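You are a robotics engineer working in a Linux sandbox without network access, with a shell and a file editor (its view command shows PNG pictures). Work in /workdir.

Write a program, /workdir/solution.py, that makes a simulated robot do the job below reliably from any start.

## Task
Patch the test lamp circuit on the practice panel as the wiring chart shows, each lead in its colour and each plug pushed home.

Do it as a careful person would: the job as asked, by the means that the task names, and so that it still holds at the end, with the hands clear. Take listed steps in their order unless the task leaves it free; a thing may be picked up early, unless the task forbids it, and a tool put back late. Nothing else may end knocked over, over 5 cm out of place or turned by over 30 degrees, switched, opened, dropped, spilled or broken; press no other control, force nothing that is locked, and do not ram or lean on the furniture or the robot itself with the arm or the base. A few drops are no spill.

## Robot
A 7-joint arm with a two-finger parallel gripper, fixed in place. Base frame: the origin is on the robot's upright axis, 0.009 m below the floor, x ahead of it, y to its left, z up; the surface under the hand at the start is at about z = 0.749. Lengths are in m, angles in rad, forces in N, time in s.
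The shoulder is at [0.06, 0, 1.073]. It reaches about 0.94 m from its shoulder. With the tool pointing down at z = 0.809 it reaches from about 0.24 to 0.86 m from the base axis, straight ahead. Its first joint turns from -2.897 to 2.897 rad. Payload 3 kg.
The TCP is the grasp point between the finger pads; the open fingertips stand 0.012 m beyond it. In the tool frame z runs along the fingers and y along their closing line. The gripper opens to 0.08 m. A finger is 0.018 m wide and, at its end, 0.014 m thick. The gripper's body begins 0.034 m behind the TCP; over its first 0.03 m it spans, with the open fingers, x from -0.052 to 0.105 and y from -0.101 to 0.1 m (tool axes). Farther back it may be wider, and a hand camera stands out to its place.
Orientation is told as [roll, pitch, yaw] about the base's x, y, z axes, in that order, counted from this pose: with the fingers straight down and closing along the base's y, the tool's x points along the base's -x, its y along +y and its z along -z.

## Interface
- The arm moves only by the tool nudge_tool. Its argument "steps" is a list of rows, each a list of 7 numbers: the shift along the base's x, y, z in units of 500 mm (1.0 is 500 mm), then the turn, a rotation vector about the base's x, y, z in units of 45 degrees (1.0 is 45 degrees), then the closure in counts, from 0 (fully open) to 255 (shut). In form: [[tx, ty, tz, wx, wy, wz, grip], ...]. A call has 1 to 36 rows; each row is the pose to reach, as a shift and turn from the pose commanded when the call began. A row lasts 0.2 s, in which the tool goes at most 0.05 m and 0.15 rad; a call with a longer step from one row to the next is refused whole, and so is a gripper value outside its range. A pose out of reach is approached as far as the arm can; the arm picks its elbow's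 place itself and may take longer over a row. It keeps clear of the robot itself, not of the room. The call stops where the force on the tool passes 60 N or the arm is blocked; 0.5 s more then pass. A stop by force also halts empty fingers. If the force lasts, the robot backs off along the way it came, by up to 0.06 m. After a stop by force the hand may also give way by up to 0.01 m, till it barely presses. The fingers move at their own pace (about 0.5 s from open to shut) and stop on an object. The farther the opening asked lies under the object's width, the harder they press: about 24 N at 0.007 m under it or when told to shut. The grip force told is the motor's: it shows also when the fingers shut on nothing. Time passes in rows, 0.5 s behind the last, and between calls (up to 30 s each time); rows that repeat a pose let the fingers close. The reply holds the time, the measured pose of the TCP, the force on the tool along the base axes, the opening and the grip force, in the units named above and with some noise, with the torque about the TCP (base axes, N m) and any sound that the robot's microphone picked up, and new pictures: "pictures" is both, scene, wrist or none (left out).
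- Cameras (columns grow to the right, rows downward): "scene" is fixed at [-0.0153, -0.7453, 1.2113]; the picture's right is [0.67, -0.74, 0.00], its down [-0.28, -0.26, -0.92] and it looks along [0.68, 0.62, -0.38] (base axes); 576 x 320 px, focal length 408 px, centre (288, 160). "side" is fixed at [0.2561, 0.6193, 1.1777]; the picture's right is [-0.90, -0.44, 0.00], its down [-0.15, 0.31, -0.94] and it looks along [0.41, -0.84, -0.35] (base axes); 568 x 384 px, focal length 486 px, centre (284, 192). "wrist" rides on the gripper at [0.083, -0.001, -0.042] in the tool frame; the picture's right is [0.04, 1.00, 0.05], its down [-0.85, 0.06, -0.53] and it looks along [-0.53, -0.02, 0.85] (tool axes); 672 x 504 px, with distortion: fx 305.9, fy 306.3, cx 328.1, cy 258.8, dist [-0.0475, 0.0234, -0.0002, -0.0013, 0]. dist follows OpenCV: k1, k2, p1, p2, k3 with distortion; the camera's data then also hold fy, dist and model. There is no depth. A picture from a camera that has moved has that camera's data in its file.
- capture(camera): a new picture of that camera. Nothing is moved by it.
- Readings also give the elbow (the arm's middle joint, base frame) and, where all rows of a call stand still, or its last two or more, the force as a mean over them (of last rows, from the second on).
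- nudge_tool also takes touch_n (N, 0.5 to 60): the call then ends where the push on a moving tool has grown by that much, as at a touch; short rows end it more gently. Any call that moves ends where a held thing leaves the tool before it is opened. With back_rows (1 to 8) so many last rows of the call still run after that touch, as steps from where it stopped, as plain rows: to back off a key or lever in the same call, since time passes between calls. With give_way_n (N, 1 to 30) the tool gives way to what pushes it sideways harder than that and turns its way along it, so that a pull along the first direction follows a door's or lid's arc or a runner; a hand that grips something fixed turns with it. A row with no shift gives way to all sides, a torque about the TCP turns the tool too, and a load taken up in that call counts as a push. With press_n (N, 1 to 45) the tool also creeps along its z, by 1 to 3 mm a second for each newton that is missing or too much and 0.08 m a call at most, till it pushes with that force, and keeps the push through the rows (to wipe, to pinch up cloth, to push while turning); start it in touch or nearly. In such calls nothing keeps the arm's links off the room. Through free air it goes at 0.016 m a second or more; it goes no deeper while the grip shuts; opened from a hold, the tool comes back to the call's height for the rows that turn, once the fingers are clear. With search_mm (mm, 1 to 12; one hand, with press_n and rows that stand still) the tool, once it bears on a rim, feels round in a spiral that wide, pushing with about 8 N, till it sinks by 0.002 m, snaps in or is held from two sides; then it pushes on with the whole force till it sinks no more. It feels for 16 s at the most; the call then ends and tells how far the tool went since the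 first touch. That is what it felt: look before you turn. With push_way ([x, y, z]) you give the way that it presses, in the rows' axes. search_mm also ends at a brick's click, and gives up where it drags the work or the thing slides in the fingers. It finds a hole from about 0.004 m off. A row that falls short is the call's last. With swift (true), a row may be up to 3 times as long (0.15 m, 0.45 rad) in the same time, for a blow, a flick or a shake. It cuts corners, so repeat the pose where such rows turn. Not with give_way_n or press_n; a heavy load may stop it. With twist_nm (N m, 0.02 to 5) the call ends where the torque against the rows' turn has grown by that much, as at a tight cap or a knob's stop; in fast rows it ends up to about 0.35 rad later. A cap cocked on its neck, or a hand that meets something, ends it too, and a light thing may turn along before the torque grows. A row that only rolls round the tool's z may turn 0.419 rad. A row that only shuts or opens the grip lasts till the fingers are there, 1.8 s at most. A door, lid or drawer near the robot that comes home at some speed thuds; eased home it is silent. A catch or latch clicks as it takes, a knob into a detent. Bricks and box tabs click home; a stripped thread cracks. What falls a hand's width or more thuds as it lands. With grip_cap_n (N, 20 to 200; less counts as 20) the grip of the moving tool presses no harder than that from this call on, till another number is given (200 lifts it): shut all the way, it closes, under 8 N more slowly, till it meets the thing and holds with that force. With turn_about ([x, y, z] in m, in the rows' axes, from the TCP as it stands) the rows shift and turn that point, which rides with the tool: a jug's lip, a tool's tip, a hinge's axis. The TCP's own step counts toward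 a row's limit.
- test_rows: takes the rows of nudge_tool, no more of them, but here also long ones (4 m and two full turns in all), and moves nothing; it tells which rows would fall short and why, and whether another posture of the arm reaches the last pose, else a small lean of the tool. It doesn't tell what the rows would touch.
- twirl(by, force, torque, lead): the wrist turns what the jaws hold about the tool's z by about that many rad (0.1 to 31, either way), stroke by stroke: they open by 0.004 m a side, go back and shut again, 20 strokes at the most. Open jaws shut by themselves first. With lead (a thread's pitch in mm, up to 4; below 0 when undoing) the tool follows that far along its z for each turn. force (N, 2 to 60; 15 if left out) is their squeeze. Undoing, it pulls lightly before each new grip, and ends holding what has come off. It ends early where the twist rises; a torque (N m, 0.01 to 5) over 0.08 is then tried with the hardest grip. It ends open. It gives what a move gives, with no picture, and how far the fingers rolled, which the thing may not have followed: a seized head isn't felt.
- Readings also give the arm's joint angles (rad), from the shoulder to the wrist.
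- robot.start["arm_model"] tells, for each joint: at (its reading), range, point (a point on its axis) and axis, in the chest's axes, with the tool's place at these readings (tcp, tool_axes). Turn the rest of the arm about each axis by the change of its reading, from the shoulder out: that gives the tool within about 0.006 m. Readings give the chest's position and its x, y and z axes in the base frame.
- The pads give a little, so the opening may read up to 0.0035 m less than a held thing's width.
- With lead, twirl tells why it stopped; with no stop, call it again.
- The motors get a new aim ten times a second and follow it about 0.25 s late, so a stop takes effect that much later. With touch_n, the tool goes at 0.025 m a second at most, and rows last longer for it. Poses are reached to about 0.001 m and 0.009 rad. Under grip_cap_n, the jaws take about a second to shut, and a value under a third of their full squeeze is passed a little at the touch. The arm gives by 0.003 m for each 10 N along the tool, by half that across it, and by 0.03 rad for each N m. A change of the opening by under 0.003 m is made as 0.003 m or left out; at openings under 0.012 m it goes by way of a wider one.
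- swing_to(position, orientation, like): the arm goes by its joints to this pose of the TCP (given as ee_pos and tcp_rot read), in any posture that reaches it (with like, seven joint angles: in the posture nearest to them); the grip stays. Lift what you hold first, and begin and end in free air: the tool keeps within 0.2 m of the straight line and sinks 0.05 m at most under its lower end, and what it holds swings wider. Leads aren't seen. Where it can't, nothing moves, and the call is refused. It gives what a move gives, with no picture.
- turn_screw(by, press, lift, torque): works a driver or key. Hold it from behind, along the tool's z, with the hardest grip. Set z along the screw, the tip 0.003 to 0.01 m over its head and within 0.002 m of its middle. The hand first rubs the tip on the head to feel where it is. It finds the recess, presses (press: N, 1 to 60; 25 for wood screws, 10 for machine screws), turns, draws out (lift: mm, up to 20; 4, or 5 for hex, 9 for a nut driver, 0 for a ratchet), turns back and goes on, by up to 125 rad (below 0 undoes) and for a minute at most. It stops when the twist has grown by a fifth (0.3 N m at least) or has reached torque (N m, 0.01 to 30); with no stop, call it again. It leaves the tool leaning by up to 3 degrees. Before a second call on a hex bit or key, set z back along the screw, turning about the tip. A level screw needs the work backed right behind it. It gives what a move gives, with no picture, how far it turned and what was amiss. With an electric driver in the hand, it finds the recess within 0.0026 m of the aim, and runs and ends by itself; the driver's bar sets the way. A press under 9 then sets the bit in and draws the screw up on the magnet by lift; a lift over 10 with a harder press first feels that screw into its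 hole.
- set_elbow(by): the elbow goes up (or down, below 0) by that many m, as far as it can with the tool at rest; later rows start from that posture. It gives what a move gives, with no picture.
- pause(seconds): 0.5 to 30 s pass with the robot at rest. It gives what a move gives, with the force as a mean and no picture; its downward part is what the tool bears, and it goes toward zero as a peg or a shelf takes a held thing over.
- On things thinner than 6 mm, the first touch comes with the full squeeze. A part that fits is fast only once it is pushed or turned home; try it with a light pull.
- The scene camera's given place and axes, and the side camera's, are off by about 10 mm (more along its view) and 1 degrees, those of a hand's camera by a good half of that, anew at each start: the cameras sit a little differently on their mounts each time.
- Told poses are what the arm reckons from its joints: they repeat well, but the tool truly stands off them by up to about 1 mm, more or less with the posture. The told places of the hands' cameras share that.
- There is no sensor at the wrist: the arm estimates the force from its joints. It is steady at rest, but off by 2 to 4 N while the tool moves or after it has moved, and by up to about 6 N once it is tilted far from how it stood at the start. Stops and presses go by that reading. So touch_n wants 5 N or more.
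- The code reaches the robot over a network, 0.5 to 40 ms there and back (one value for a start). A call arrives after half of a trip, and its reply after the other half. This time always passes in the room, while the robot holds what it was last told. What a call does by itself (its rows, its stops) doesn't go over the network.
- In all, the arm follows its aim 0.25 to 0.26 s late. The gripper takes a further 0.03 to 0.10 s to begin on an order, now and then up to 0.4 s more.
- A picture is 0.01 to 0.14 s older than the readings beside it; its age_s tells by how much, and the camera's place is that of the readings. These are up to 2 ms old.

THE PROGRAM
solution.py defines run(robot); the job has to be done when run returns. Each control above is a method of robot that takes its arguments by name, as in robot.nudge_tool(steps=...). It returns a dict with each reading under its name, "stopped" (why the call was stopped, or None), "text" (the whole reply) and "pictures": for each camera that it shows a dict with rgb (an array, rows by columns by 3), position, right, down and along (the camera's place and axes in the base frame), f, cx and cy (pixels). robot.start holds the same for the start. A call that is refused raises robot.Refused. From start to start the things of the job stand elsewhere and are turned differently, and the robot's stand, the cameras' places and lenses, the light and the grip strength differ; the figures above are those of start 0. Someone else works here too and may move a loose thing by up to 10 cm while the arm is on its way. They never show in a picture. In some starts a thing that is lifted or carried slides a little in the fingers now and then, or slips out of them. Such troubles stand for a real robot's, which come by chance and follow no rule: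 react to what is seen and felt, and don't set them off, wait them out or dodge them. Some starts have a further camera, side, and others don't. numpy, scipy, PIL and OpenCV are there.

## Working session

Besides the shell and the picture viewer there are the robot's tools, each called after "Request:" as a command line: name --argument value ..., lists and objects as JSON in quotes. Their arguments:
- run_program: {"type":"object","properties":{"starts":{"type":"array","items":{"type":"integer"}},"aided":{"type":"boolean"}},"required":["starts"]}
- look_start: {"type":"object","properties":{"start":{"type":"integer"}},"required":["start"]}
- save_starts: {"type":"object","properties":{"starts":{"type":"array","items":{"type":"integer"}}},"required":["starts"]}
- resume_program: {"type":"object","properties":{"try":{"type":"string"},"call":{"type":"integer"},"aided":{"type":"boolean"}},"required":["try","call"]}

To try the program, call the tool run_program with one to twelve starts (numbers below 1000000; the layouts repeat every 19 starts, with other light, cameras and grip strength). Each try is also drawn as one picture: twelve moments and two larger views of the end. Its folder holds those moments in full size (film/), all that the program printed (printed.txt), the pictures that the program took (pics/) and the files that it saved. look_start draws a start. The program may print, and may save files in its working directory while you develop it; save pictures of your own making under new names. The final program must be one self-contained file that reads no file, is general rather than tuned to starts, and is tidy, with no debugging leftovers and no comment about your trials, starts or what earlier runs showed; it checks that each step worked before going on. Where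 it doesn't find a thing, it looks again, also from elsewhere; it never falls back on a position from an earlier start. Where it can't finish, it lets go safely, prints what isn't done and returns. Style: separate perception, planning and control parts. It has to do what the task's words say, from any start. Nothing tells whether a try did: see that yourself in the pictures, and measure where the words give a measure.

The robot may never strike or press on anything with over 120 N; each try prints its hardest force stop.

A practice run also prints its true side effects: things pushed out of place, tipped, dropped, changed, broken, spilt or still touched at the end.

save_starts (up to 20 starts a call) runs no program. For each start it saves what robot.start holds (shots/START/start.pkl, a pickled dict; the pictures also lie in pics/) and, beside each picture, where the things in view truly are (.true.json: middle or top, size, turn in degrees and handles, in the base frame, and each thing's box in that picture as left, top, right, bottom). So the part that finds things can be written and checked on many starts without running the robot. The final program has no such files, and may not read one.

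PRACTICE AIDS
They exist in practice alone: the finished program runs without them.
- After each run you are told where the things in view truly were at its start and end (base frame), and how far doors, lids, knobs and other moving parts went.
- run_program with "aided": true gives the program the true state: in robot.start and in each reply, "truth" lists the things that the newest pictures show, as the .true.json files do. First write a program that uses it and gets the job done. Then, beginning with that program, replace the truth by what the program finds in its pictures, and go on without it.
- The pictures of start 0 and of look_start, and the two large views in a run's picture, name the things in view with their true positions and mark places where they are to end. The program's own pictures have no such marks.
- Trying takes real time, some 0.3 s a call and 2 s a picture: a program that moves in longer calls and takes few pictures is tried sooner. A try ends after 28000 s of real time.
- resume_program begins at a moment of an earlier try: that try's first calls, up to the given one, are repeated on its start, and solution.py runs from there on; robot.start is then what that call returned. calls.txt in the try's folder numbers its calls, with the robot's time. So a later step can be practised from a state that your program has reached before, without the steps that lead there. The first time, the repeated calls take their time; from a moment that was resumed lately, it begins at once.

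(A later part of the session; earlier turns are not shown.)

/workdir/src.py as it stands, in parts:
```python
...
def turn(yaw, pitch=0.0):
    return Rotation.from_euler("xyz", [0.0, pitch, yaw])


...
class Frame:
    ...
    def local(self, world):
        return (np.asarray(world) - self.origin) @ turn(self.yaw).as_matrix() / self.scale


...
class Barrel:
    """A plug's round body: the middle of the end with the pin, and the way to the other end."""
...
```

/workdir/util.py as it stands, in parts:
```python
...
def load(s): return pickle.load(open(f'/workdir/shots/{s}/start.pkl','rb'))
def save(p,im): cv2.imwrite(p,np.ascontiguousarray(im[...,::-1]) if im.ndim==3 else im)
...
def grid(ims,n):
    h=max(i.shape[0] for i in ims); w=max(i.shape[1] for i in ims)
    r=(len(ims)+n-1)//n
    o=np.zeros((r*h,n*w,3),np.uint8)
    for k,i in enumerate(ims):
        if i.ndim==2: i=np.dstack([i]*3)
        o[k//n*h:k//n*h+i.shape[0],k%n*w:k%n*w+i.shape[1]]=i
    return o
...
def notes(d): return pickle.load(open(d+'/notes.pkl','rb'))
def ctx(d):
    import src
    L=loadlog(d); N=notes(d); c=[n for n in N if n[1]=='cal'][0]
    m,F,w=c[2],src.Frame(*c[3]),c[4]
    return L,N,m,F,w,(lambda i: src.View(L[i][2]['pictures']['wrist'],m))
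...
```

Request:
run_program --starts '[100,101,102,103,104,105,106,107,108,109,110,111]'

```text
start 100: the program ran to its end; ended at 433 s after 243 calls; force stops 0; side effects: none; picture: runs/009_start100/film.png
truly, at the start (base frame, m): red patch lead middle [0.562, 0.414, 0.772]; red patch plug middle [0.481, 0.367, 0.787], turned -74.0 degrees; red patch plug middle [0.471, 0.403, 0.787], turned -74.0 degrees; red patch lead middle [0.686, -0.083, 0.772]; red patch plug middle [0.592, -0.08, 0.787], turned -78.0 degrees; red patch plug middle [0.6, -0.116, 0.787], turned -78.0 degrees; yellow patch lead middle [0.579, 0.343, 0.772]; yellow patch plug middle [0.499, 0.295, 0.787], turned -75.0 degrees; yellow patch plug middle [0.489, 0.331, 0.787], turned -73.0 degrees; yellow patch lead middle [0.718, -0.213, 0.772]; yellow patch plug middle [0.627, -0.224, 0.787], turned -74.0 degrees; yellow patch plug middle [0.637, -0.26, 0.787], turned -74.0 degrees; blue patch lead middle [0.7, -0.141, 0.772]; blue patch plug middle [0.609, -0.152, 0.787], turned -74.0 degrees; blue patch plug middle [0.619, -0.188, 0.787], turned -74.0 degrees; black patch lead middle [0.548, 0.472, 0.772]
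truly, at the end (base frame, m): red patch lead middle [0.727, 0.22, 0.82]; red patch plug middle [0.663, 0.16, 0.808], turned -111.0 degrees; red patch plug middle [0.649, 0.216, 0.808], turned -73.0 degrees; red patch lead middle [0.77, 0.102, 0.804]; red patch plug middle [0.674, 0.117, 0.808], turned -81.0 degrees; red patch plug middle [0.688, 0.061, 0.808], turned -47.0 degrees; yellow patch lead middle [0.676, 0.081, 0.814]; yellow patch plug middle [0.599, 0.039, 0.808], turned -102.0 degrees; yellow patch plug middle [0.585, 0.095, 0.808], turned -74.0 degrees; yellow patch lead middle [0.713, -0.005, 0.799]; yellow patch plug middle [0.698, 0.017, 0.808], turned -31.0 degrees; yellow patch plug middle [0.61, -0.005, 0.808], turned -72.0 degrees; blue patch lead middle [0.648, 0.19, 0.809]; blue patch plug middle [0.561, 0.194, 0.808], turned -48.0 degrees; blue patch plug middle [0.575, 0.138, 0.808], turned -45.0 degrees; black patch lead middle [0.64, 0.286, 0.801]
[243] []

start 101: the program ran to its end; ended at 411 s after 231 calls; force stops 0; side effects: none; picture: runs/009_start101/film.png
truly, at the start (base frame, m): red patch lead middle [0.646, 0.188, 0.773]; red patch plug middle [0.555, 0.182, 0.788], turned -95.0 degrees; red patch plug middle [0.558, 0.22, 0.788], turned -95.0 degrees; red patch lead middle [0.617, -0.316, 0.773]; red patch plug middle [0.527, -0.285, 0.788], turned -95.0 degrees; red patch plug middle [0.525, -0.323, 0.788], turned -96.0 degrees; yellow patch lead middle [0.642, 0.113, 0.773]; yellow patch plug middle [0.551, 0.107, 0.788], turned -95.0 degrees; yellow patch plug middle [0.553, 0.144, 0.788], turned -95.0 degrees; yellow patch lead middle [0.608, -0.454, 0.773]; yellow patch plug middle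 [0.518, -0.436, 0.788], turned -91.0 degrees; yellow patch plug middle [0.516, -0.474, 0.788], turned -92.0 degrees; blue patch lead middle [0.613, -0.377, 0.773]; blue patch plug middle [0.523, -0.361, 0.788], turned -91.0 degrees; blue patch plug middle [0.521, -0.398, 0.788], turned -92.0 degrees; black patch lead middle [0.652, 0.271, 0.773]
truly, at the end (base frame, m): red patch lead middle [0.747, -0.046, 0.825]; red patch plug middle [0.669, -0.074, 0.81], turned -135.0 degrees; red patch plug middle [0.673, -0.016, 0.809], turned -102.0 degrees; red patch lead middle [0.756, -0.157, 0.81]; red patch plug middle [0.667, -0.12, 0.809], turned -93.0 degrees; red patch plug middle [0.663, -0.178, 0.809], turned -67.0 degrees; yellow patch lead middle [0.657, -0.156, 0.815]; yellow patch plug middle [0.571, -0.173, 0.809], turned -118.0 degrees; yellow patch plug middle [0.574, -0.114, 0.809], turned -88.0 degrees; yellow patch lead middle [0.667, -0.251, 0.803]; yellow patch plug middle [0.66, -0.223, 0.81], turned -34.0 degrees; yellow patch plug middle [0.568, -0.218, 0.811], turned -90.0 degrees; blue patch lead middle [0.665, -0.033, 0.812]; blue patch plug middle [0.581, -0.01, 0.81], turned -63.0 degrees; blue patch plug middle [0.577, -0.069, 0.811], turned -85.0 degrees; black patch lead middle [0.685, 0.055, 0.804]
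[231] []

start 102: the program ran to its end; ended at 397 s after 227 calls; force stops 0; side effects: none; picture: runs/009_start102/film.png
truly, at the start (base frame, m): red patch lead middle [0.604, 0.214, 0.763]; red patch plug middle [0.515, 0.19, 0.779], turned -85.0 degrees; red patch plug middle [0.511, 0.229, 0.779], turned -84.0 degrees; red patch lead middle [0.666, -0.298, 0.763]; red patch plug middle [0.573, -0.296, 0.779], turned -81.0 degrees; red patch plug middle [0.578, -0.335, 0.779], turned -82.0 degrees; yellow patch lead middle [0.613, 0.135, 0.763]; yellow patch plug middle [0.524, 0.112, 0.779], turned -85.0 degrees; yellow patch plug middle [0.52, 0.151, 0.779], turned -85.0 degrees; yellow patch lead middle [0.684, -0.453, 0.763]; yellow patch plug middle [0.592, -0.452, 0.779], turned -82.0 degrees; yellow patch plug middle [0.597, -0.492, 0.779], turned -81.0 degrees; blue patch lead middle [0.676, -0.39, 0.763]; blue patch plug middle [0.583, -0.374, 0.779], turned -85.0 degrees; blue patch plug middle [0.587, -0.413, 0.779], turned -85.0 degrees; black patch lead middle [0.595, 0.292, 0.763]
truly, at the end (base frame, m): red patch lead middle [0.742, -0.002, 0.822]; red patch plug middle [0.68, -0.052, 0.802], turned -126.0 degrees; red patch plug middle [0.672, 0.008, 0.802], turned -91.0 degrees; red patch lead middle [0.778, -0.129, 0.798]; red patch plug middle [0.686, -0.099, 0.802], turned -81.0 degrees; red patch plug middle [0.693, -0.16, 0.802], turned -49.0 degrees; yellow patch lead middle [0.679, -0.136, 0.804]; yellow patch plug middle [0.597, -0.172, 0.802], turned -108.0 degrees; yellow patch plug middle [0.59, -0.111, 0.802], turned -87.0 degrees; yellow patch lead middle [0.705, -0.233, 0.791]; yellow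 patch plug middle [0.699, -0.207, 0.802], turned -42.0 degrees; yellow patch plug middle [0.603, -0.219, 0.802], turned -80.0 degrees; blue patch lead middle [0.662, -0.016, 0.803]; blue patch plug middle [0.576, -0.004, 0.802], turned -47.0 degrees; blue patch plug middle [0.584, -0.064, 0.802], turned -56.0 degrees; black patch lead middle [0.667, 0.08, 0.794]
[227] []

start 103: the program ran to its end; ended at 399 s after 229 calls; force stops 0; side effects: none; picture: runs/009_start103/film.png
truly, at the start (base frame, m): red patch lead middle [0.655, 0.197, 0.759]; red patch plug middle [0.563, 0.178, 0.774], turned -93.0 degrees; red patch plug middle [0.566, 0.216, 0.774], turned -93.0 degrees; red patch lead middle [0.608, -0.319, 0.759]; red patch plug middle [0.519, -0.291, 0.774], turned -95.0 degrees; red patch plug middle [0.515, -0.329, 0.774], turned -95.0 degrees; yellow patch lead middle [0.648, 0.121, 0.759]; yellow patch plug middle [0.556, 0.103, 0.774], turned -93.0 degrees; yellow patch plug middle [0.559, 0.141, 0.774], turned -93.0 degrees; yellow patch lead middle [0.594, -0.462, 0.759]; yellow patch plug middle [0.505, -0.443, 0.774], turned -93.0 degrees; yellow patch plug middle [0.502, -0.481, 0.774], turned -93.0 degrees; blue patch lead middle [0.601, -0.387, 0.759]; blue patch plug middle [0.512, -0.367, 0.774], turned -93.0 degrees; blue patch plug middle [0.509, -0.405, 0.774], turned -94.0 degrees; black patch lead middle [0.662, 0.272, 0.759]
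truly, at the end (base frame, m): red patch lead middle [0.749, -0.047, 0.806]; red patch plug middle [0.669, -0.084, 0.796], turned -130.0 degrees; red patch plug middle [0.674, -0.025, 0.796], turned -93.0 degrees; red patch lead middle [0.75, -0.174, 0.792]; red patch plug middle [0.665, -0.129, 0.796], turned -95.0 degrees; red patch plug middle [0.659, -0.188, 0.796], turned -63.0 degrees; yellow patch lead middle [0.653, -0.165, 0.802]; yellow patch plug middle [0.566, -0.179, 0.796], turned -124.0 degrees; yellow patch plug middle [0.572, -0.121, 0.796], turned -93.0 degrees; yellow patch lead middle [0.659, -0.261, 0.786]; yellow patch plug middle [0.655, -0.234, 0.796], turned -48.0 degrees; yellow patch plug middle [0.562, -0.225, 0.796], turned -92.0 degrees; blue patch lead middle [0.663, -0.045, 0.797]; blue patch plug middle [0.581, -0.016, 0.796], turned -58.0 degrees; blue patch plug middle [0.576, -0.075, 0.796], turned -66.0 degrees; black patch lead middle [0.69, 0.045, 0.788]
[229] []

start 104: the program ran to its end; ended at 431 s after 248 calls; force stops 2, the hardest at 61 N; side effects: none; picture: runs/009_start104/film.png
truly, at the start (base frame, m): red patch lead middle [0.606, 0.249, 0.767]; red patch plug middle [0.518, 0.222, 0.782], turned -82.0 degrees; red patch plug middle [0.512, 0.26, 0.782], turned -82.0 degrees; red patch lead middle [0.69, -0.247, 0.767]; red patch plug middle [0.598, -0.252, 0.782], turned -78.0 degrees; red patch plug middle [0.605, -0.29, 0.782], turned -79.0 degrees; yellow patch lead middle [0.616, 0.187, 0.767]; yellow patch plug middle [0.531, 0.146, 0.782], turned -79.0 degrees; yellow patch plug middle [0.524, 0.184, 0.782], turned -79.0 degrees; yellow patch lead middle [0.718,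 -0.415, 0.767]; yellow patch plug middle [0.624, -0.405, 0.782], turned -82.0 degrees; yellow patch plug middle [0.63, -0.443, 0.782], turned -82.0 degrees; blue patch lead middle [0.703, -0.325, 0.767]; blue patch plug middle [0.611, -0.328, 0.782], turned -78.0 degrees; blue patch plug middle [0.618, -0.366, 0.782], turned -79.0 degrees; black patch lead middle [0.593, 0.326, 0.767]
truly, at the end (base frame, m): red patch lead middle [0.765, 0.042, 0.795]; red patch plug middle [0.692, -0.008, 0.805], turned -112.0 degrees; red patch plug middle [0.682, 0.051, 0.805], turned -83.0 degrees; red patch lead middle [0.793, -0.085, 0.795]; red patch plug middle [0.7, -0.054, 0.805], turned -78.0 degrees; red patch plug middle [0.71, -0.113, 0.805], turned -57.0 degrees; yellow patch lead middle [0.696, -0.092, 0.805]; yellow patch plug middle [0.616, -0.129, 0.805], turned -107.0 degrees; yellow patch plug middle [0.606, -0.07, 0.805], turned -80.0 degrees; yellow patch lead middle [0.724, -0.196, 0.792]; yellow patch plug middle [0.717, -0.159, 0.805], turned -49.0 degrees; yellow patch plug middle [0.624, -0.175, 0.805], turned -83.0 degrees; blue patch lead middle [0.675, 0.029, 0.806]; blue patch plug middle [0.588, 0.035, 0.805], turned -47.0 degrees; blue patch plug middle [0.598, -0.024, 0.805], turned -66.0 degrees; black patch lead middle [0.669, 0.128, 0.793]
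[248] []

start 105: the program ran to its end; ended at 423 s after 241 calls; force stops 0; side effects: none; picture: runs/009_start105/film.png
truly, at the start (base frame, m): red patch lead middle [0.644, 0.213, 0.772]; red patch plug middle [0.554, 0.198, 0.787], turned -90.0 degrees; red patch plug middle [0.553, 0.236, 0.787], turned -90.0 degrees; red patch lead middle [0.664, -0.279, 0.772]; red patch plug middle [0.572, -0.271, 0.787], turned -85.0 degrees; red patch plug middle [0.574, -0.309, 0.787], turned -86.0 degrees; yellow patch lead middle [0.646, 0.153, 0.772]; yellow patch plug middle [0.557, 0.122, 0.787], turned -86.0 degrees; yellow patch plug middle [0.555, 0.16, 0.787], turned -86.0 degrees; yellow patch lead middle [0.67, -0.43, 0.772]; yellow patch plug middle [0.578, -0.422, 0.787], turned -86.0 degrees; yellow patch plug middle [0.58, -0.46, 0.787], turned -86.0 degrees; blue patch lead middle [0.666, -0.354, 0.772]; blue patch plug middle [0.575, -0.347, 0.787], turned -86.0 degrees; blue patch plug middle [0.577, -0.384, 0.787], turned -86.0 degrees; black patch lead middle [0.641, 0.296, 0.772]
truly, at the end (base frame, m): red patch lead middle [0.773, -0.006, 0.798]; red patch plug middle [0.693, -0.046, 0.809], turned -117.0 degrees; red patch plug middle [0.691, 0.012, 0.809], turned -92.0 degrees; red patch lead middle [0.785, -0.131, 0.799]; red patch plug middle [0.695, -0.092, 0.809], turned -86.0 degrees; red patch plug middle [0.697, -0.15, 0.809], turned -64.0 degrees; yellow patch lead middle [0.687, -0.132, 0.815]; yellow patch plug middle [0.605, -0.154, 0.809], turned -115.0 degrees; yellow patch plug middle [0.602, -0.096, 0.809], turned -86.0 degrees; yellow patch lead middle [0.702, -0.232, 0.797]; yellow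 patch plug middle [0.699, -0.196, 0.809], turned -56.0 degrees; yellow patch plug middle [0.606, -0.2, 0.809], turned -85.0 degrees; blue patch lead middle [0.683, -0.011, 0.809]; blue patch plug middle [0.598, 0.009, 0.809], turned -57.0 degrees; blue patch plug middle [0.6, -0.05, 0.809], turned -65.0 degrees; black patch lead middle [0.69, 0.089, 0.798]
[241] []

start 106: the program ran to its end; ended at 449 s after 259 calls; force stops 0; side effects: none; picture: runs/009_start106/film.png
truly, at the start (base frame, m): red patch lead middle [0.615, 0.368, 0.775]; red patch plug middle [0.529, 0.329, 0.791], turned -81.0 degrees; red patch plug middle [0.524, 0.369, 0.791], turned -81.0 degrees; red patch lead middle [0.686, -0.163, 0.775]; red patch plug middle [0.593, -0.162, 0.791], turned -80.0 degrees; red patch plug middle [0.599, -0.202, 0.791], turned -81.0 degrees; yellow patch lead middle [0.628, 0.275, 0.775]; yellow patch plug middle [0.539, 0.25, 0.791], turned -84.0 degrees; yellow patch plug middle [0.534, 0.29, 0.791], turned -84.0 degrees; yellow patch lead middle [0.706, -0.322, 0.775]; yellow patch plug middle [0.614, -0.321, 0.791], turned -81.0 degrees; yellow patch plug middle [0.62, -0.361, 0.791], turned -81.0 degrees; blue patch lead middle [0.698, -0.258, 0.775]; blue patch plug middle [0.604, -0.242, 0.791], turned -84.0 degrees; blue patch plug middle [0.609, -0.281, 0.791], turned -85.0 degrees; black patch lead middle [0.607, 0.432, 0.775]
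truly, at the end (base frame, m): red patch lead middle [0.771, 0.131, 0.828]; red patch plug middle [0.698, 0.086, 0.814], turned -125.0 degrees; red patch plug middle [0.691, 0.147, 0.814], turned -86.0 degrees; red patch lead middle [0.799, 0.022, 0.815]; red patch plug middle [0.704, 0.038, 0.814], turned -78.0 degrees; red patch plug middle [0.712, -0.023, 0.814], turned -54.0 degrees; yellow patch lead middle [0.695, -0.013, 0.82]; yellow patch plug middle [0.615, -0.036, 0.814], turned -129.0 degrees; yellow patch plug middle [0.607, 0.026, 0.814], turned -92.0 degrees; yellow patch lead middle [0.726, -0.095, 0.807]; yellow patch plug middle [0.718, -0.071, 0.814], turned -16.0 degrees; yellow patch plug middle [0.621, -0.083, 0.814], turned -79.0 degrees; blue patch lead middle [0.66, 0.121, 0.827]; blue patch plug middle [0.593, 0.135, 0.814], turned -53.0 degrees; blue patch plug middle [0.601, 0.073, 0.814], turned -89.0 degrees; black patch lead middle [0.686, 0.221, 0.808]
[259] []

start 107: the program ran to its end; ended at 417 s after 238 calls; force stops 0; side effects: none; picture: runs/009_start107/film.png
truly, at the start (base frame, m): red patch lead middle [0.584, 0.393, 0.767]; red patch plug middle [0.497, 0.365, 0.782], turned -82.0 degrees; red patch plug middle [0.49, 0.404, 0.782], turned -82.0 degrees; red patch lead middle [0.675, -0.116, 0.767]; red patch plug middle [0.582, -0.113, 0.782], turned -80.0 degrees; red patch plug middle [0.589, -0.152, 0.782], turned -80.0 degrees; yellow patch lead middle [0.595, 0.33, 0.767]; yellow patch plug middle [0.511, 0.288, 0.782], turned -78.0 degrees; yellow patch plug middle [0.503, 0.326, 0.782], turned -78.0 degrees; yellow patch lead middle [0.703, -0.271, 0.767]; yellow patch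 plug middle [0.609, -0.267, 0.782], turned -80.0 degrees; yellow patch plug middle [0.616, -0.306, 0.782], turned -80.0 degrees; blue patch lead middle [0.687, -0.186, 0.767]; blue patch plug middle [0.596, -0.19, 0.782], turned -78.0 degrees; blue patch plug middle [0.603, -0.229, 0.782], turned -78.0 degrees; black patch lead middle [0.569, 0.478, 0.767]
truly, at the end (base frame, m): red patch lead middle [0.747, 0.188, 0.797]; red patch plug middle [0.674, 0.134, 0.805], turned -109.0 degrees; red patch plug middle [0.663, 0.194, 0.805], turned -85.0 degrees; red patch lead middle [0.776, 0.057, 0.797]; red patch plug middle [0.682, 0.088, 0.805], turned -80.0 degrees; red patch plug middle [0.693, 0.028, 0.806], turned -53.0 degrees; yellow patch lead middle [0.678, 0.05, 0.806]; yellow patch plug middle [0.598, 0.011, 0.805], turned -107.0 degrees; yellow patch plug middle [0.588, 0.071, 0.805], turned -79.0 degrees; yellow patch lead middle [0.708, -0.049, 0.794]; yellow patch plug middle [0.701, -0.018, 0.805], turned -44.0 degrees; yellow patch plug middle [0.607, -0.035, 0.805], turned -79.0 degrees; blue patch lead middle [0.656, 0.169, 0.804]; blue patch plug middle [0.569, 0.177, 0.805], turned -50.0 degrees; blue patch plug middle [0.58, 0.117, 0.805], turned -59.0 degrees; black patch lead middle [0.649, 0.27, 0.793]
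[238] []

start 108: the program ran to its end; ended at 429 s after 241 calls; force stops 0; side effects: none; picture: runs/009_start108/film.png
truly, at the start (base frame, m): red patch lead middle [0.636, 0.224, 0.772]; red patch plug middle [0.547, 0.193, 0.787], turned -86.0 degrees; red patch plug middle [0.545, 0.231, 0.787], turned -85.0 degrees; red patch lead middle [0.661, -0.286, 0.772]; red patch plug middle [0.569, -0.278, 0.787], turned -85.0 degrees; red patch plug middle [0.571, -0.316, 0.787], turned -86.0 degrees; yellow patch lead middle [0.64, 0.147, 0.772]; yellow patch plug middle [0.551, 0.117, 0.787], turned -85.0 degrees; yellow patch plug middle [0.549, 0.155, 0.787], turned -85.0 degrees; yellow patch lead middle [0.669, -0.444, 0.772]; yellow patch plug middle [0.577, -0.43, 0.787], turned -87.0 degrees; yellow patch plug middle [0.578, -0.468, 0.787], turned -87.0 degrees; blue patch lead middle [0.665, -0.375, 0.772]; blue patch plug middle [0.573, -0.354, 0.787], turned -89.0 degrees; blue patch plug middle [0.575, -0.392, 0.787], turned -90.0 degrees; black patch lead middle [0.634, 0.292, 0.772]
truly, at the end (base frame, m): red patch lead middle [0.76, -0.008, 0.829]; red patch plug middle [0.689, -0.052, 0.809], turned -127.0 degrees; red patch plug middle [0.686, 0.007, 0.81], turned -86.0 degrees; red patch lead middle [0.782, -0.121, 0.808]; red patch plug middle [0.691, -0.097, 0.81], turned -80.0 degrees; red patch plug middle [0.694, -0.156, 0.811], turned -55.0 degrees; yellow patch lead middle [0.683, -0.133, 0.815]; yellow patch plug middle [0.601, -0.16, 0.809], turned -114.0 degrees; yellow patch plug middle [0.598, -0.102, 0.809], turned -75.0 degrees; yellow patch lead middle [0.705, -0.229, 0.802]; yellow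 patch plug middle [0.696, -0.202, 0.809], turned -36.0 degrees; yellow patch plug middle [0.603, -0.206, 0.809], turned -85.0 degrees; blue patch lead middle [0.667, -0.002, 0.82]; blue patch plug middle [0.593, 0.003, 0.81], turned -66.0 degrees; blue patch plug middle [0.596, -0.056, 0.809], turned -69.0 degrees; black patch lead middle [0.692, 0.082, 0.803]
[241] []

start 109: the program ran to its end; ended at 437 s after 247 calls; force stops 0; side effects: none; picture: runs/009_start109/film.png
truly, at the start (base frame, m): red patch lead middle [0.691, 0.135, 0.767]; red patch plug middle [0.597, 0.131, 0.782], turned -102.0 degrees; red patch plug middle [0.606, 0.168, 0.782], turned -102.0 degrees; red patch lead middle [0.569, -0.358, 0.767]; red patch plug middle [0.483, -0.325, 0.782], turned -102.0 degrees; red patch plug middle [0.474, -0.361, 0.782], turned -102.0 degrees; yellow patch lead middle [0.673, 0.063, 0.767]; yellow patch plug middle [0.579, 0.058, 0.782], turned -103.0 degrees; yellow patch plug middle [0.588, 0.094, 0.782], turned -102.0 degrees; yellow patch lead middle [0.532, -0.504, 0.767]; yellow patch plug middle [0.446, -0.471, 0.782], turned -102.0 degrees; yellow patch plug middle [0.437, -0.508, 0.782], turned -103.0 degrees; blue patch lead middle [0.546, -0.446, 0.767]; blue patch plug middle [0.465, -0.398, 0.782], turned -105.0 degrees; blue patch plug middle [0.455, -0.435, 0.782], turned -106.0 degrees; black patch lead middle [0.707, 0.195, 0.767]
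truly, at the end (base frame, m): red patch lead middle [0.747, -0.13, 0.816]; red patch plug middle [0.662, -0.143, 0.804], turned -147.0 degrees; red patch plug middle [0.676, -0.086, 0.804], turned -109.0 degrees; red patch lead middle [0.734, -0.234, 0.805]; red patch plug middle [0.651, -0.187, 0.804], turned -99.0 degrees; red patch plug middle [0.637, -0.244, 0.804], turned -78.0 degrees; yellow patch lead middle [0.636, -0.222, 0.811]; yellow patch plug middle [0.547, -0.222, 0.804], turned -124.0 degrees; yellow patch plug middle [0.561, -0.165, 0.804], turned -102.0 degrees; yellow patch lead middle [0.627, -0.317, 0.798]; yellow patch plug middle [0.626, -0.288, 0.804], turned -43.0 degrees; yellow patch plug middle [0.536, -0.266, 0.804], turned -100.0 degrees; blue patch lead middle [0.663, -0.107, 0.806]; blue patch plug middle [0.586, -0.064, 0.804], turned -73.0 degrees; blue patch plug middle [0.572, -0.12, 0.806], turned -106.0 degrees; black patch lead middle [0.702, -0.019, 0.799]
[247] []

start 110: the program ran to its end; ended at 424 s after 239 calls; force stops 0; side effects: none; picture: runs/009_start110/film.png
truly, at the start (base frame, m): red patch lead middle [0.588, 0.267, 0.773]; red patch plug middle [0.499, 0.245, 0.789], turned -86.0 degrees; red patch plug middle [0.495, 0.285, 0.789], turned -86.0 degrees; red patch lead middle [0.64, -0.248, 0.773]; red patch plug middle [0.548, -0.244, 0.789], turned -82.0 degrees; red patch plug middle [0.552, -0.284, 0.789], turned -83.0 degrees; yellow patch lead middle [0.594, 0.202, 0.773]; yellow patch plug middle [0.507, 0.166, 0.789], turned -82.0 degrees; yellow patch plug middle [0.503, 0.206, 0.789], turned -82.0 degrees; yellow patch lead middle [0.657, -0.413, 0.773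]; yellow patch plug middle [0.564, -0.402, 0.789], turned -84.0 degrees; yellow patch plug middle [0.568, -0.442, 0.789], turned -84.0 degrees; blue patch lead middle [0.647, -0.325, 0.773]; blue patch plug middle [0.556, -0.323, 0.789], turned -83.0 degrees; blue patch plug middle [0.56, -0.363, 0.789], turned -82.0 degrees; black patch lead middle [0.579, 0.36, 0.773]
truly, at the end (base frame, m): red patch lead middle [0.723, 0.044, 0.837]; red patch plug middle [0.66, -0.002, 0.812], turned -128.0 degrees; red patch plug middle [0.654, 0.059, 0.812], turned -91.0 degrees; red patch lead middle [0.758, -0.071, 0.812]; red patch plug middle [0.665, -0.049, 0.812], turned -80.0 degrees; red patch plug middle [0.671, -0.11, 0.812], turned -50.0 degrees; yellow patch lead middle [0.654, -0.092, 0.82]; yellow patch plug middle [0.574, -0.12, 0.812], turned -128.0 degrees; yellow patch plug middle [0.568, -0.059, 0.812], turned -84.0 degrees; yellow patch lead middle [0.684, -0.183, 0.804]; yellow patch plug middle [0.676, -0.158, 0.812], turned -28.0 degrees; yellow patch plug middle [0.579, -0.168, 0.812], turned -83.0 degrees; blue patch lead middle [0.637, 0.045, 0.816]; blue patch plug middle [0.557, 0.049, 0.813], turned -25.0 degrees; blue patch plug middle [0.563, -0.012, 0.813], turned -58.0 degrees; black patch lead middle [0.651, 0.133, 0.805]
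[239] []

start 111: the program ran to its end; ended at 423 s after 242 calls; force stops 0; side effects: none; picture: runs/009_start111/film.png
truly, at the start (base frame, m): red patch lead middle [0.649, 0.127, 0.764]; red patch plug middle [0.555, 0.114, 0.78], turned -97.0 degrees; red patch plug middle [0.561, 0.153, 0.78], turned -97.0 degrees; red patch lead middle [0.567, -0.416, 0.764]; red patch plug middle [0.48, -0.376, 0.78], turned -100.0 degrees; red patch plug middle [0.474, -0.416, 0.78], turned -101.0 degrees; yellow patch lead middle [0.634, 0.034, 0.764]; yellow patch plug middle [0.543, 0.035, 0.78], turned -101.0 degrees; yellow patch plug middle [0.549, 0.074, 0.78], turned -100.0 degrees; yellow patch lead middle [0.543, -0.575, 0.764]; yellow patch plug middle [0.456, -0.534, 0.78], turned -100.0 degrees; yellow patch plug middle [0.45, -0.574, 0.78], turned -101.0 degrees; blue patch lead middle [0.554, -0.495, 0.764]; blue patch plug middle [0.469, -0.455, 0.78], turned -100.0 degrees; blue patch plug middle [0.462, -0.495, 0.78], turned -101.0 degrees; black patch lead middle [0.66, 0.199, 0.764]
truly, at the end (base frame, m): red patch lead middle [0.722, -0.135, 0.827]; red patch plug middle [0.65, -0.168, 0.803], turned -144.0 degrees; red patch plug middle [0.66, -0.106, 0.803], turned -96.0 degrees; red patch lead middle [0.726, -0.265, 0.802]; red patch plug middle [0.643, -0.215, 0.803], turned -100.0 degrees; red patch plug middle [0.634, -0.276, 0.803], turned -63.0 degrees; yellow patch lead middle [0.622, -0.256, 0.81]; yellow patch plug middle [0.537, -0.262, 0.803], turned -141.0 degrees; yellow patch plug middle [0.546, -0.2, 0.803], turned -103.0 degrees; yellow patch lead middle [0.628, -0.35, 0.794]; yellow patch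 plug middle [0.627, -0.324, 0.803], turned -47.0 degrees; yellow patch plug middle [0.53, -0.309, 0.803], turned -98.0 degrees; blue patch lead middle [0.641, -0.123, 0.805]; blue patch plug middle [0.563, -0.092, 0.803], turned -53.0 degrees; blue patch plug middle [0.554, -0.153, 0.803], turned -68.0 degrees; black patch lead middle [0.675, -0.033, 0.795]
[242] []
```

```bash
cd /workdir; cp solution.py v/solution_009.py; cat > summ.py <<'E'
import pickle,sys
for d in sys.argv[1:]:
  N=pickle.load(open(f'runs/{d}/notes.pkl','rb')); print(d,end=' ')
  for n in N:
    if n[1]=='PLUG': print(f'|{n[3]}:',end='')
    if n[1]=='felt': print('F',end=' ')
    if n[1]=='push': print(f'{n[3][2]:.0f}@{n[4][2]:.1f}'+'S'*n[5]+'!'*(not n[6]),end=' ')
    if n[1]=='top': print(f'T{n[2]:.1f}',end=' ')
    if n[1]=='gap': print(f'g{n[3] and round(n[3],1)}',end=' ')
    if n[1] in('hole','locate') and n[2] is None: print('NO'+n[1],end=' ')
    if n[1]=='held' and n[3] is None: print('NOheld',end=' ')
  print()
E
python3 summ.py 009_start{101,108,109,104}; python3 summ.py 009_start{100..111} | grep -o 'F \|NO[a-z]*\|gNone' | sort | uniq -c
```

```text
009_start101 |9:12@4.0 18@-0.1S g-0.6 |10:9@2.4 23@0.2S g-0.1 |5:9@1.4S g1.1 |11:11@4.0 20@-0.2S g-1.1 |0:10@2.2 25@-0.1S g-0.6 |6:10@2.4 22@-0.1S g-0.6 |7:10@2.2 22@-0.1S g-0.4 |8:10@3.1 23@-0.1S g-0.9 |3:9@1.7 27@0.0S g-0.8 |4:12@4.5 21@0.6S g-0.0 |2:9@1.6S g0.9 |1:9@1.6S g1.0 g-0.2 g-0.6 g-0.5 g1.1 g-0.3 g-0.8 g-0.4 g1.1 g-0.7 g-0.6 g-0.7 g0.7 
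009_start108 |9:7@0.6S g0.2 |10:6@1.1S g0.3 |5:6@-0.2S g-0.7 |11:F 12@3.6 28@3.4 31@-0.1S g-1.2 |0:13@3.5 20@0.0S g0.1 |6:6@1.4 24@-0.5S g-0.9 |7:7@0.2S g0.0 |8:5@0.0S g-1.0 |3:6@-0.4S g-0.1 |4:6@0.3S g-1.2 |2:8@1.8 26@-0.5S g-1.1 |1:8@0.7S g-0.1 g-0.0 g-0.4 g-0.3 g-0.0 g-1.2 g-0.7 g-0.2 g-1.5 g-0.7 g1.0 g-0.7 g-0.6 
009_start109 |9:F 17@4.9 25@4.3 26@-1.2S g-0.5 |10:10@5.6 23@3.8 29@-1.1S g-0.8 |5:13@4.6 21@-0.1S g-0.3 |11:10@2.4 22@0.2S g-1.3 |0:14@3.3 23@-1.0S g-0.3 |6:14@4.2 17@-0.5S g-1.2 |7:13@3.9 21@-0.3S g-0.5 |8:15@4.1 19@-0.5S g-0.5 |3:18@4.7 19@-0.3S g-0.2 |4:14@4.8 22@0.7S g-0.4 |2:7@1.3S g1.1 |1:14@4.7 20@0.0S g-0.7 g-0.9 g-1.0 g-1.2 g-1.1 g-0.2 g-0.9 g-0.8 g0.5 g-0.5 g-0.7 g-0.7 g-0.2 
009_start104 |9:13@4.1 18@-0.2S g-0.4 |10:14@5.1 16@-0.1S g-0.8 |5:14@5.0 19@0.2S g-0.1 |11:14@5.4 24@4.0 28@0.1S g-0.5 |0:14@4.8 18@-0.7S g-0.6 |6:7@5.9 25@4.3 -0@-0.3S! g-0.8 |7:14@4.9 3@-0.3S! g-0.3 |8:14@6.1 17@0.3S g-0.1 |3:14@4.4 19@-0.1S g-0.3 |4:14@4.6 20@0.2S g-0.5 |2:14@4.0 22@-0.0S g-0.4 |1:14@4.3 19@0.2S g-0.4 g-0.5 g-1.0 g-0.7 g-0.4 g-0.1 g-0.7 g-0.7 g2.4 g-0.7 g-0.5 g-0.5 g-0.5 
      4 F 
      1 gNone
```

```bash
cd /workdir; cat > marg.py <<'E'
from util import *
from src import *
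import sys,collections
np.set_printoptions(precision=1,suppress=True,linewidth=220)
D=collections.defaultdict(list); ims=[]
for d in sys.argv[1:]:
    L,N,m,F,w,V=ctx('runs/'+d); B=turn(F.yaw).inv(); k=-1
    for n in N:
        if n[1]=='locate' and n[2]:
            k+=1; b=Barrel(*n[2]); D['lift',k].append((F.local(b.foot)[2]+.023)*1e3); D['lean',k].append(np.degrees(np.arccos(b.axis[2])))
        if n[1]=='held' and n[3]: D['held',k].append(np.linalg.norm(Barrel(*n[3]).tip-Barrel(*n[2]).tip)*1e3); D['Fcarry',k].append(np.linalg.norm(L[n[0]][2]['contact_force']))
        if n[1]=='at grip': D['gripF',k].append(n[3][2]); D['griperr',k].append(np.linalg.norm(n[2]))
        if n[1]=='hole' and n[2] is not None: D['hole',k].append(np.linalg.norm(n[2]))
        if n[1]=='enter': D['enter',k].append(n[2][2]-16*F.scale)
    ims.append(cv2.resize(V(max(i for i in range(len(L)) if L[i][2]['pictures'])).rgb[60:],None,fx=.7,fy=.7,interpolation=cv2.INTER_AREA))
for key in sorted({k[0] for k in D}): print(key.ljust(8),np.array([max(D[key,k]) for k in range(13) if D[key,k]]))
save('v/a.png',grid(ims,4))
E
python3 marg.py 009_start{100..111}
```

```text
Fcarry   [ 2.7  2.6  3.4  2.4  2.7  3.1  2.8  4.2  2.8  3.2  2.6 13.6  5.2]
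enter    [-1.5 -4.2 -1.3 -1.3 -4.6 -4.2 -4.5 -3.9 -4.1 -4.7 -6.3 -4.2 -4.4]
gripF    [3.2 3.3 2.3 4.2 2.4 2.2 2.2 3.9 3.4 3.2 3.1 2.7 3.4]
griperr  [0.9 1.  1.1 1.3 1.  1.5 0.8 1.3 1.2 1.1 1.1 1.  1. ]
held     [1.  0.8 1.  1.3 1.5 1.  0.6 1.5 0.8 1.1 0.9 1.7 1. ]
hole     [0.4 0.6 0.9 0.5 0.7 0.9 0.7 0.5 0.5 0.6 0.7 1.  1.1]
lean     [ 0.9  3.2  0.5  9.5  0.7  9.3  0.8  8.6  0.7  9.9  0.8  0.9 10.2]
lift     [ 0.3  0.7  0.3  0.8  0.1  0.7 -0.   0.7  0.1  1.1  0.1  0.3  1.8]
```

View /workdir/v/a.png

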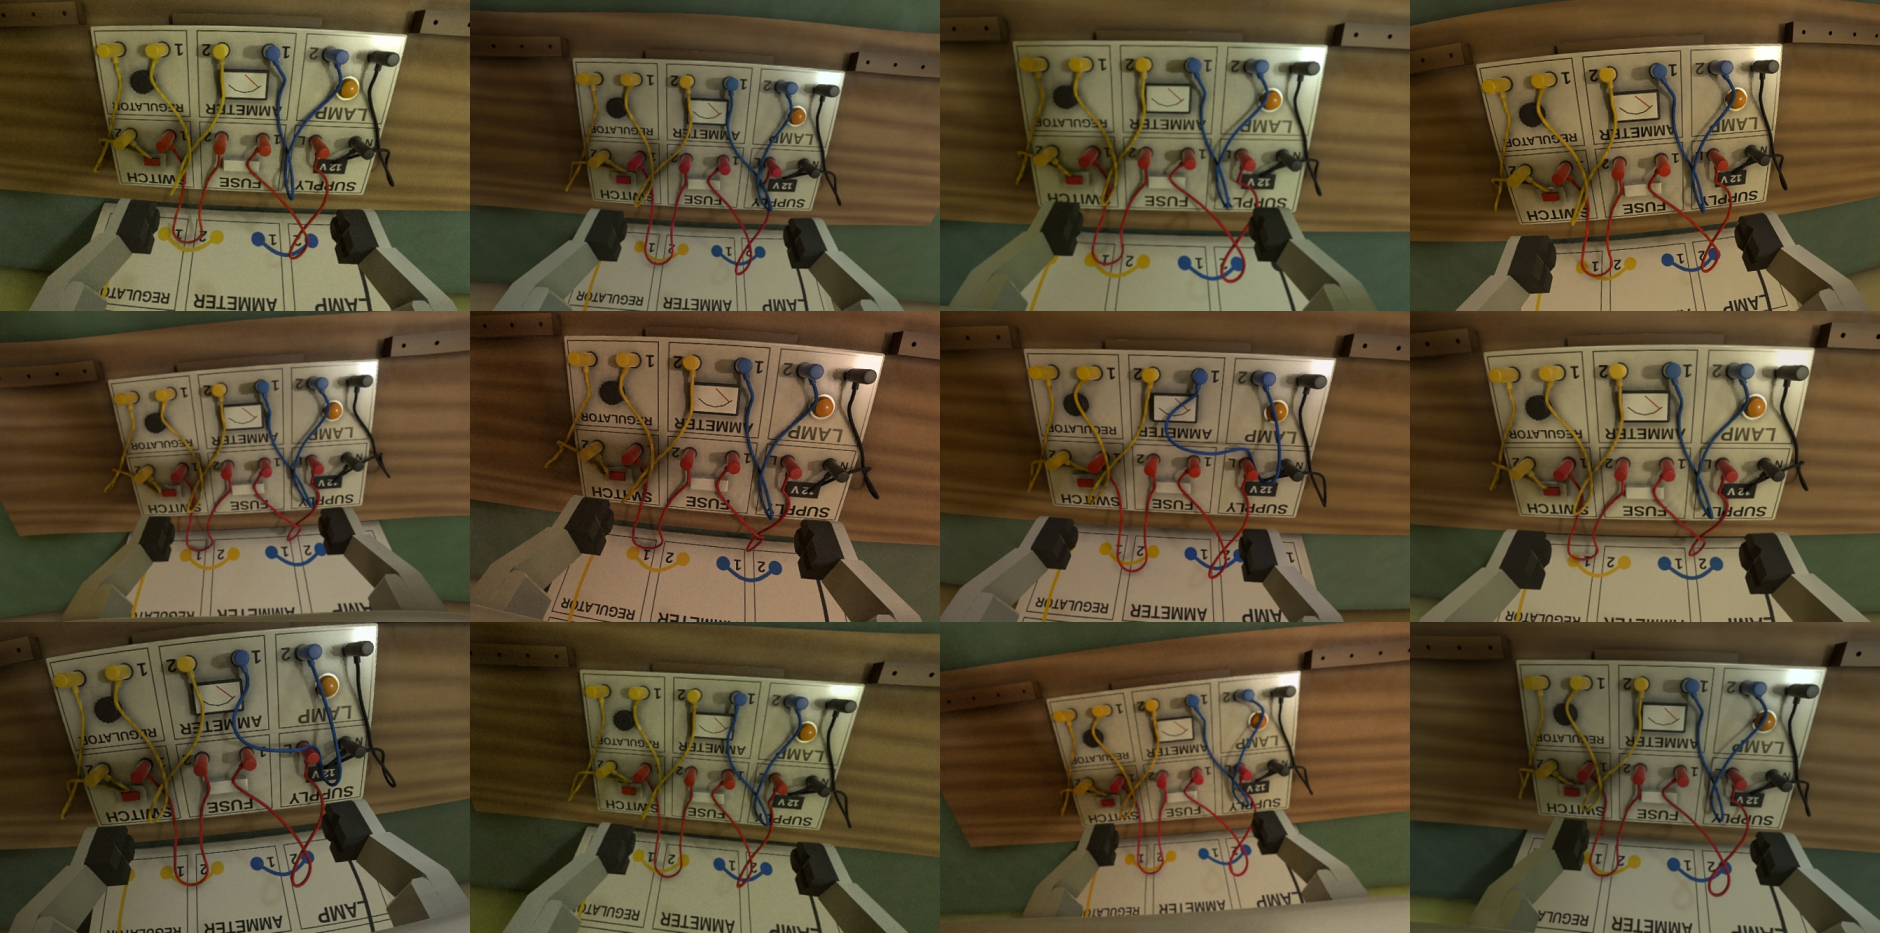

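```bash
cd /workdir; cat > t14.py <<'E'
from util import *
from src import *
np.set_printoptions(precision=1,suppress=True,linewidth=220)
ims=[]
for s in range(100,112):
    L,N,m,F,w,V=ctx(f'runs/009_start{s}'); B=turn(F.yaw).inv()
    H=[n[0] for n in N if n[1]=='held']; Lo=[n[0] for n in N if n[1]=='locate']; G=[n[0] for n in N if n[1]=='gap']
    print(s,round(F.scale,3),B.apply(L[H[11]][2]['contact_force']),B.apply(L[H[12]][2]['contact_force']))
    if s in (101,106,108,109): ims+=[cv2.resize(V(i).rgb,None,fx=.75,fy=.75,interpolation=cv2.INTER_AREA) for i in (Lo[11],H[11],Lo[12]-1,H[12])]
save('v/a.png',(255*(grid(ims,4)/255)**.7).astype(np.uint8))
E
python3 t14.py
```

```text
100 0.929 [-0.4 -2.   0.3] [-1.5  1.2  1.9]
101 0.945 [ 1.2 -1.6 -0.1] [-0.2  0.9  1. ]
102 0.985 [-1.2 -0.8  0.4] [-0.8  0.3 -0.2]
103 0.953 [-0.3  1.9  1.3] [-1.8  0.3 -0.3]
104 0.97 [-0.6 -1.2  0.3] [ 1.1  2.2 -0.6]
105 0.945 [ 1.8 -1.7  0.2] [ 2.7 -1.8  4.1]
106 0.999 [  5.7 -11.9  -3.1] [ 2.4  0.3 -0.1]
107 0.982 [ 1.6 -0.3 -0.1] [-0.3  0.1  0.5]
108 0.949 [ 2.9 -3.3 -1.9] [ 0.4  0.2 -0.7]
109 0.948 [ 1.5 -3.5 -0.5] [ 0.1 -0.1  1.3]
110 0.991 [ 0.8 -0.2  0. ] [-0.4 -1.1  1. ]
111 1.0 [-0.3 -0.1 -0.6] [-1.7  0.  -1.1]
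```

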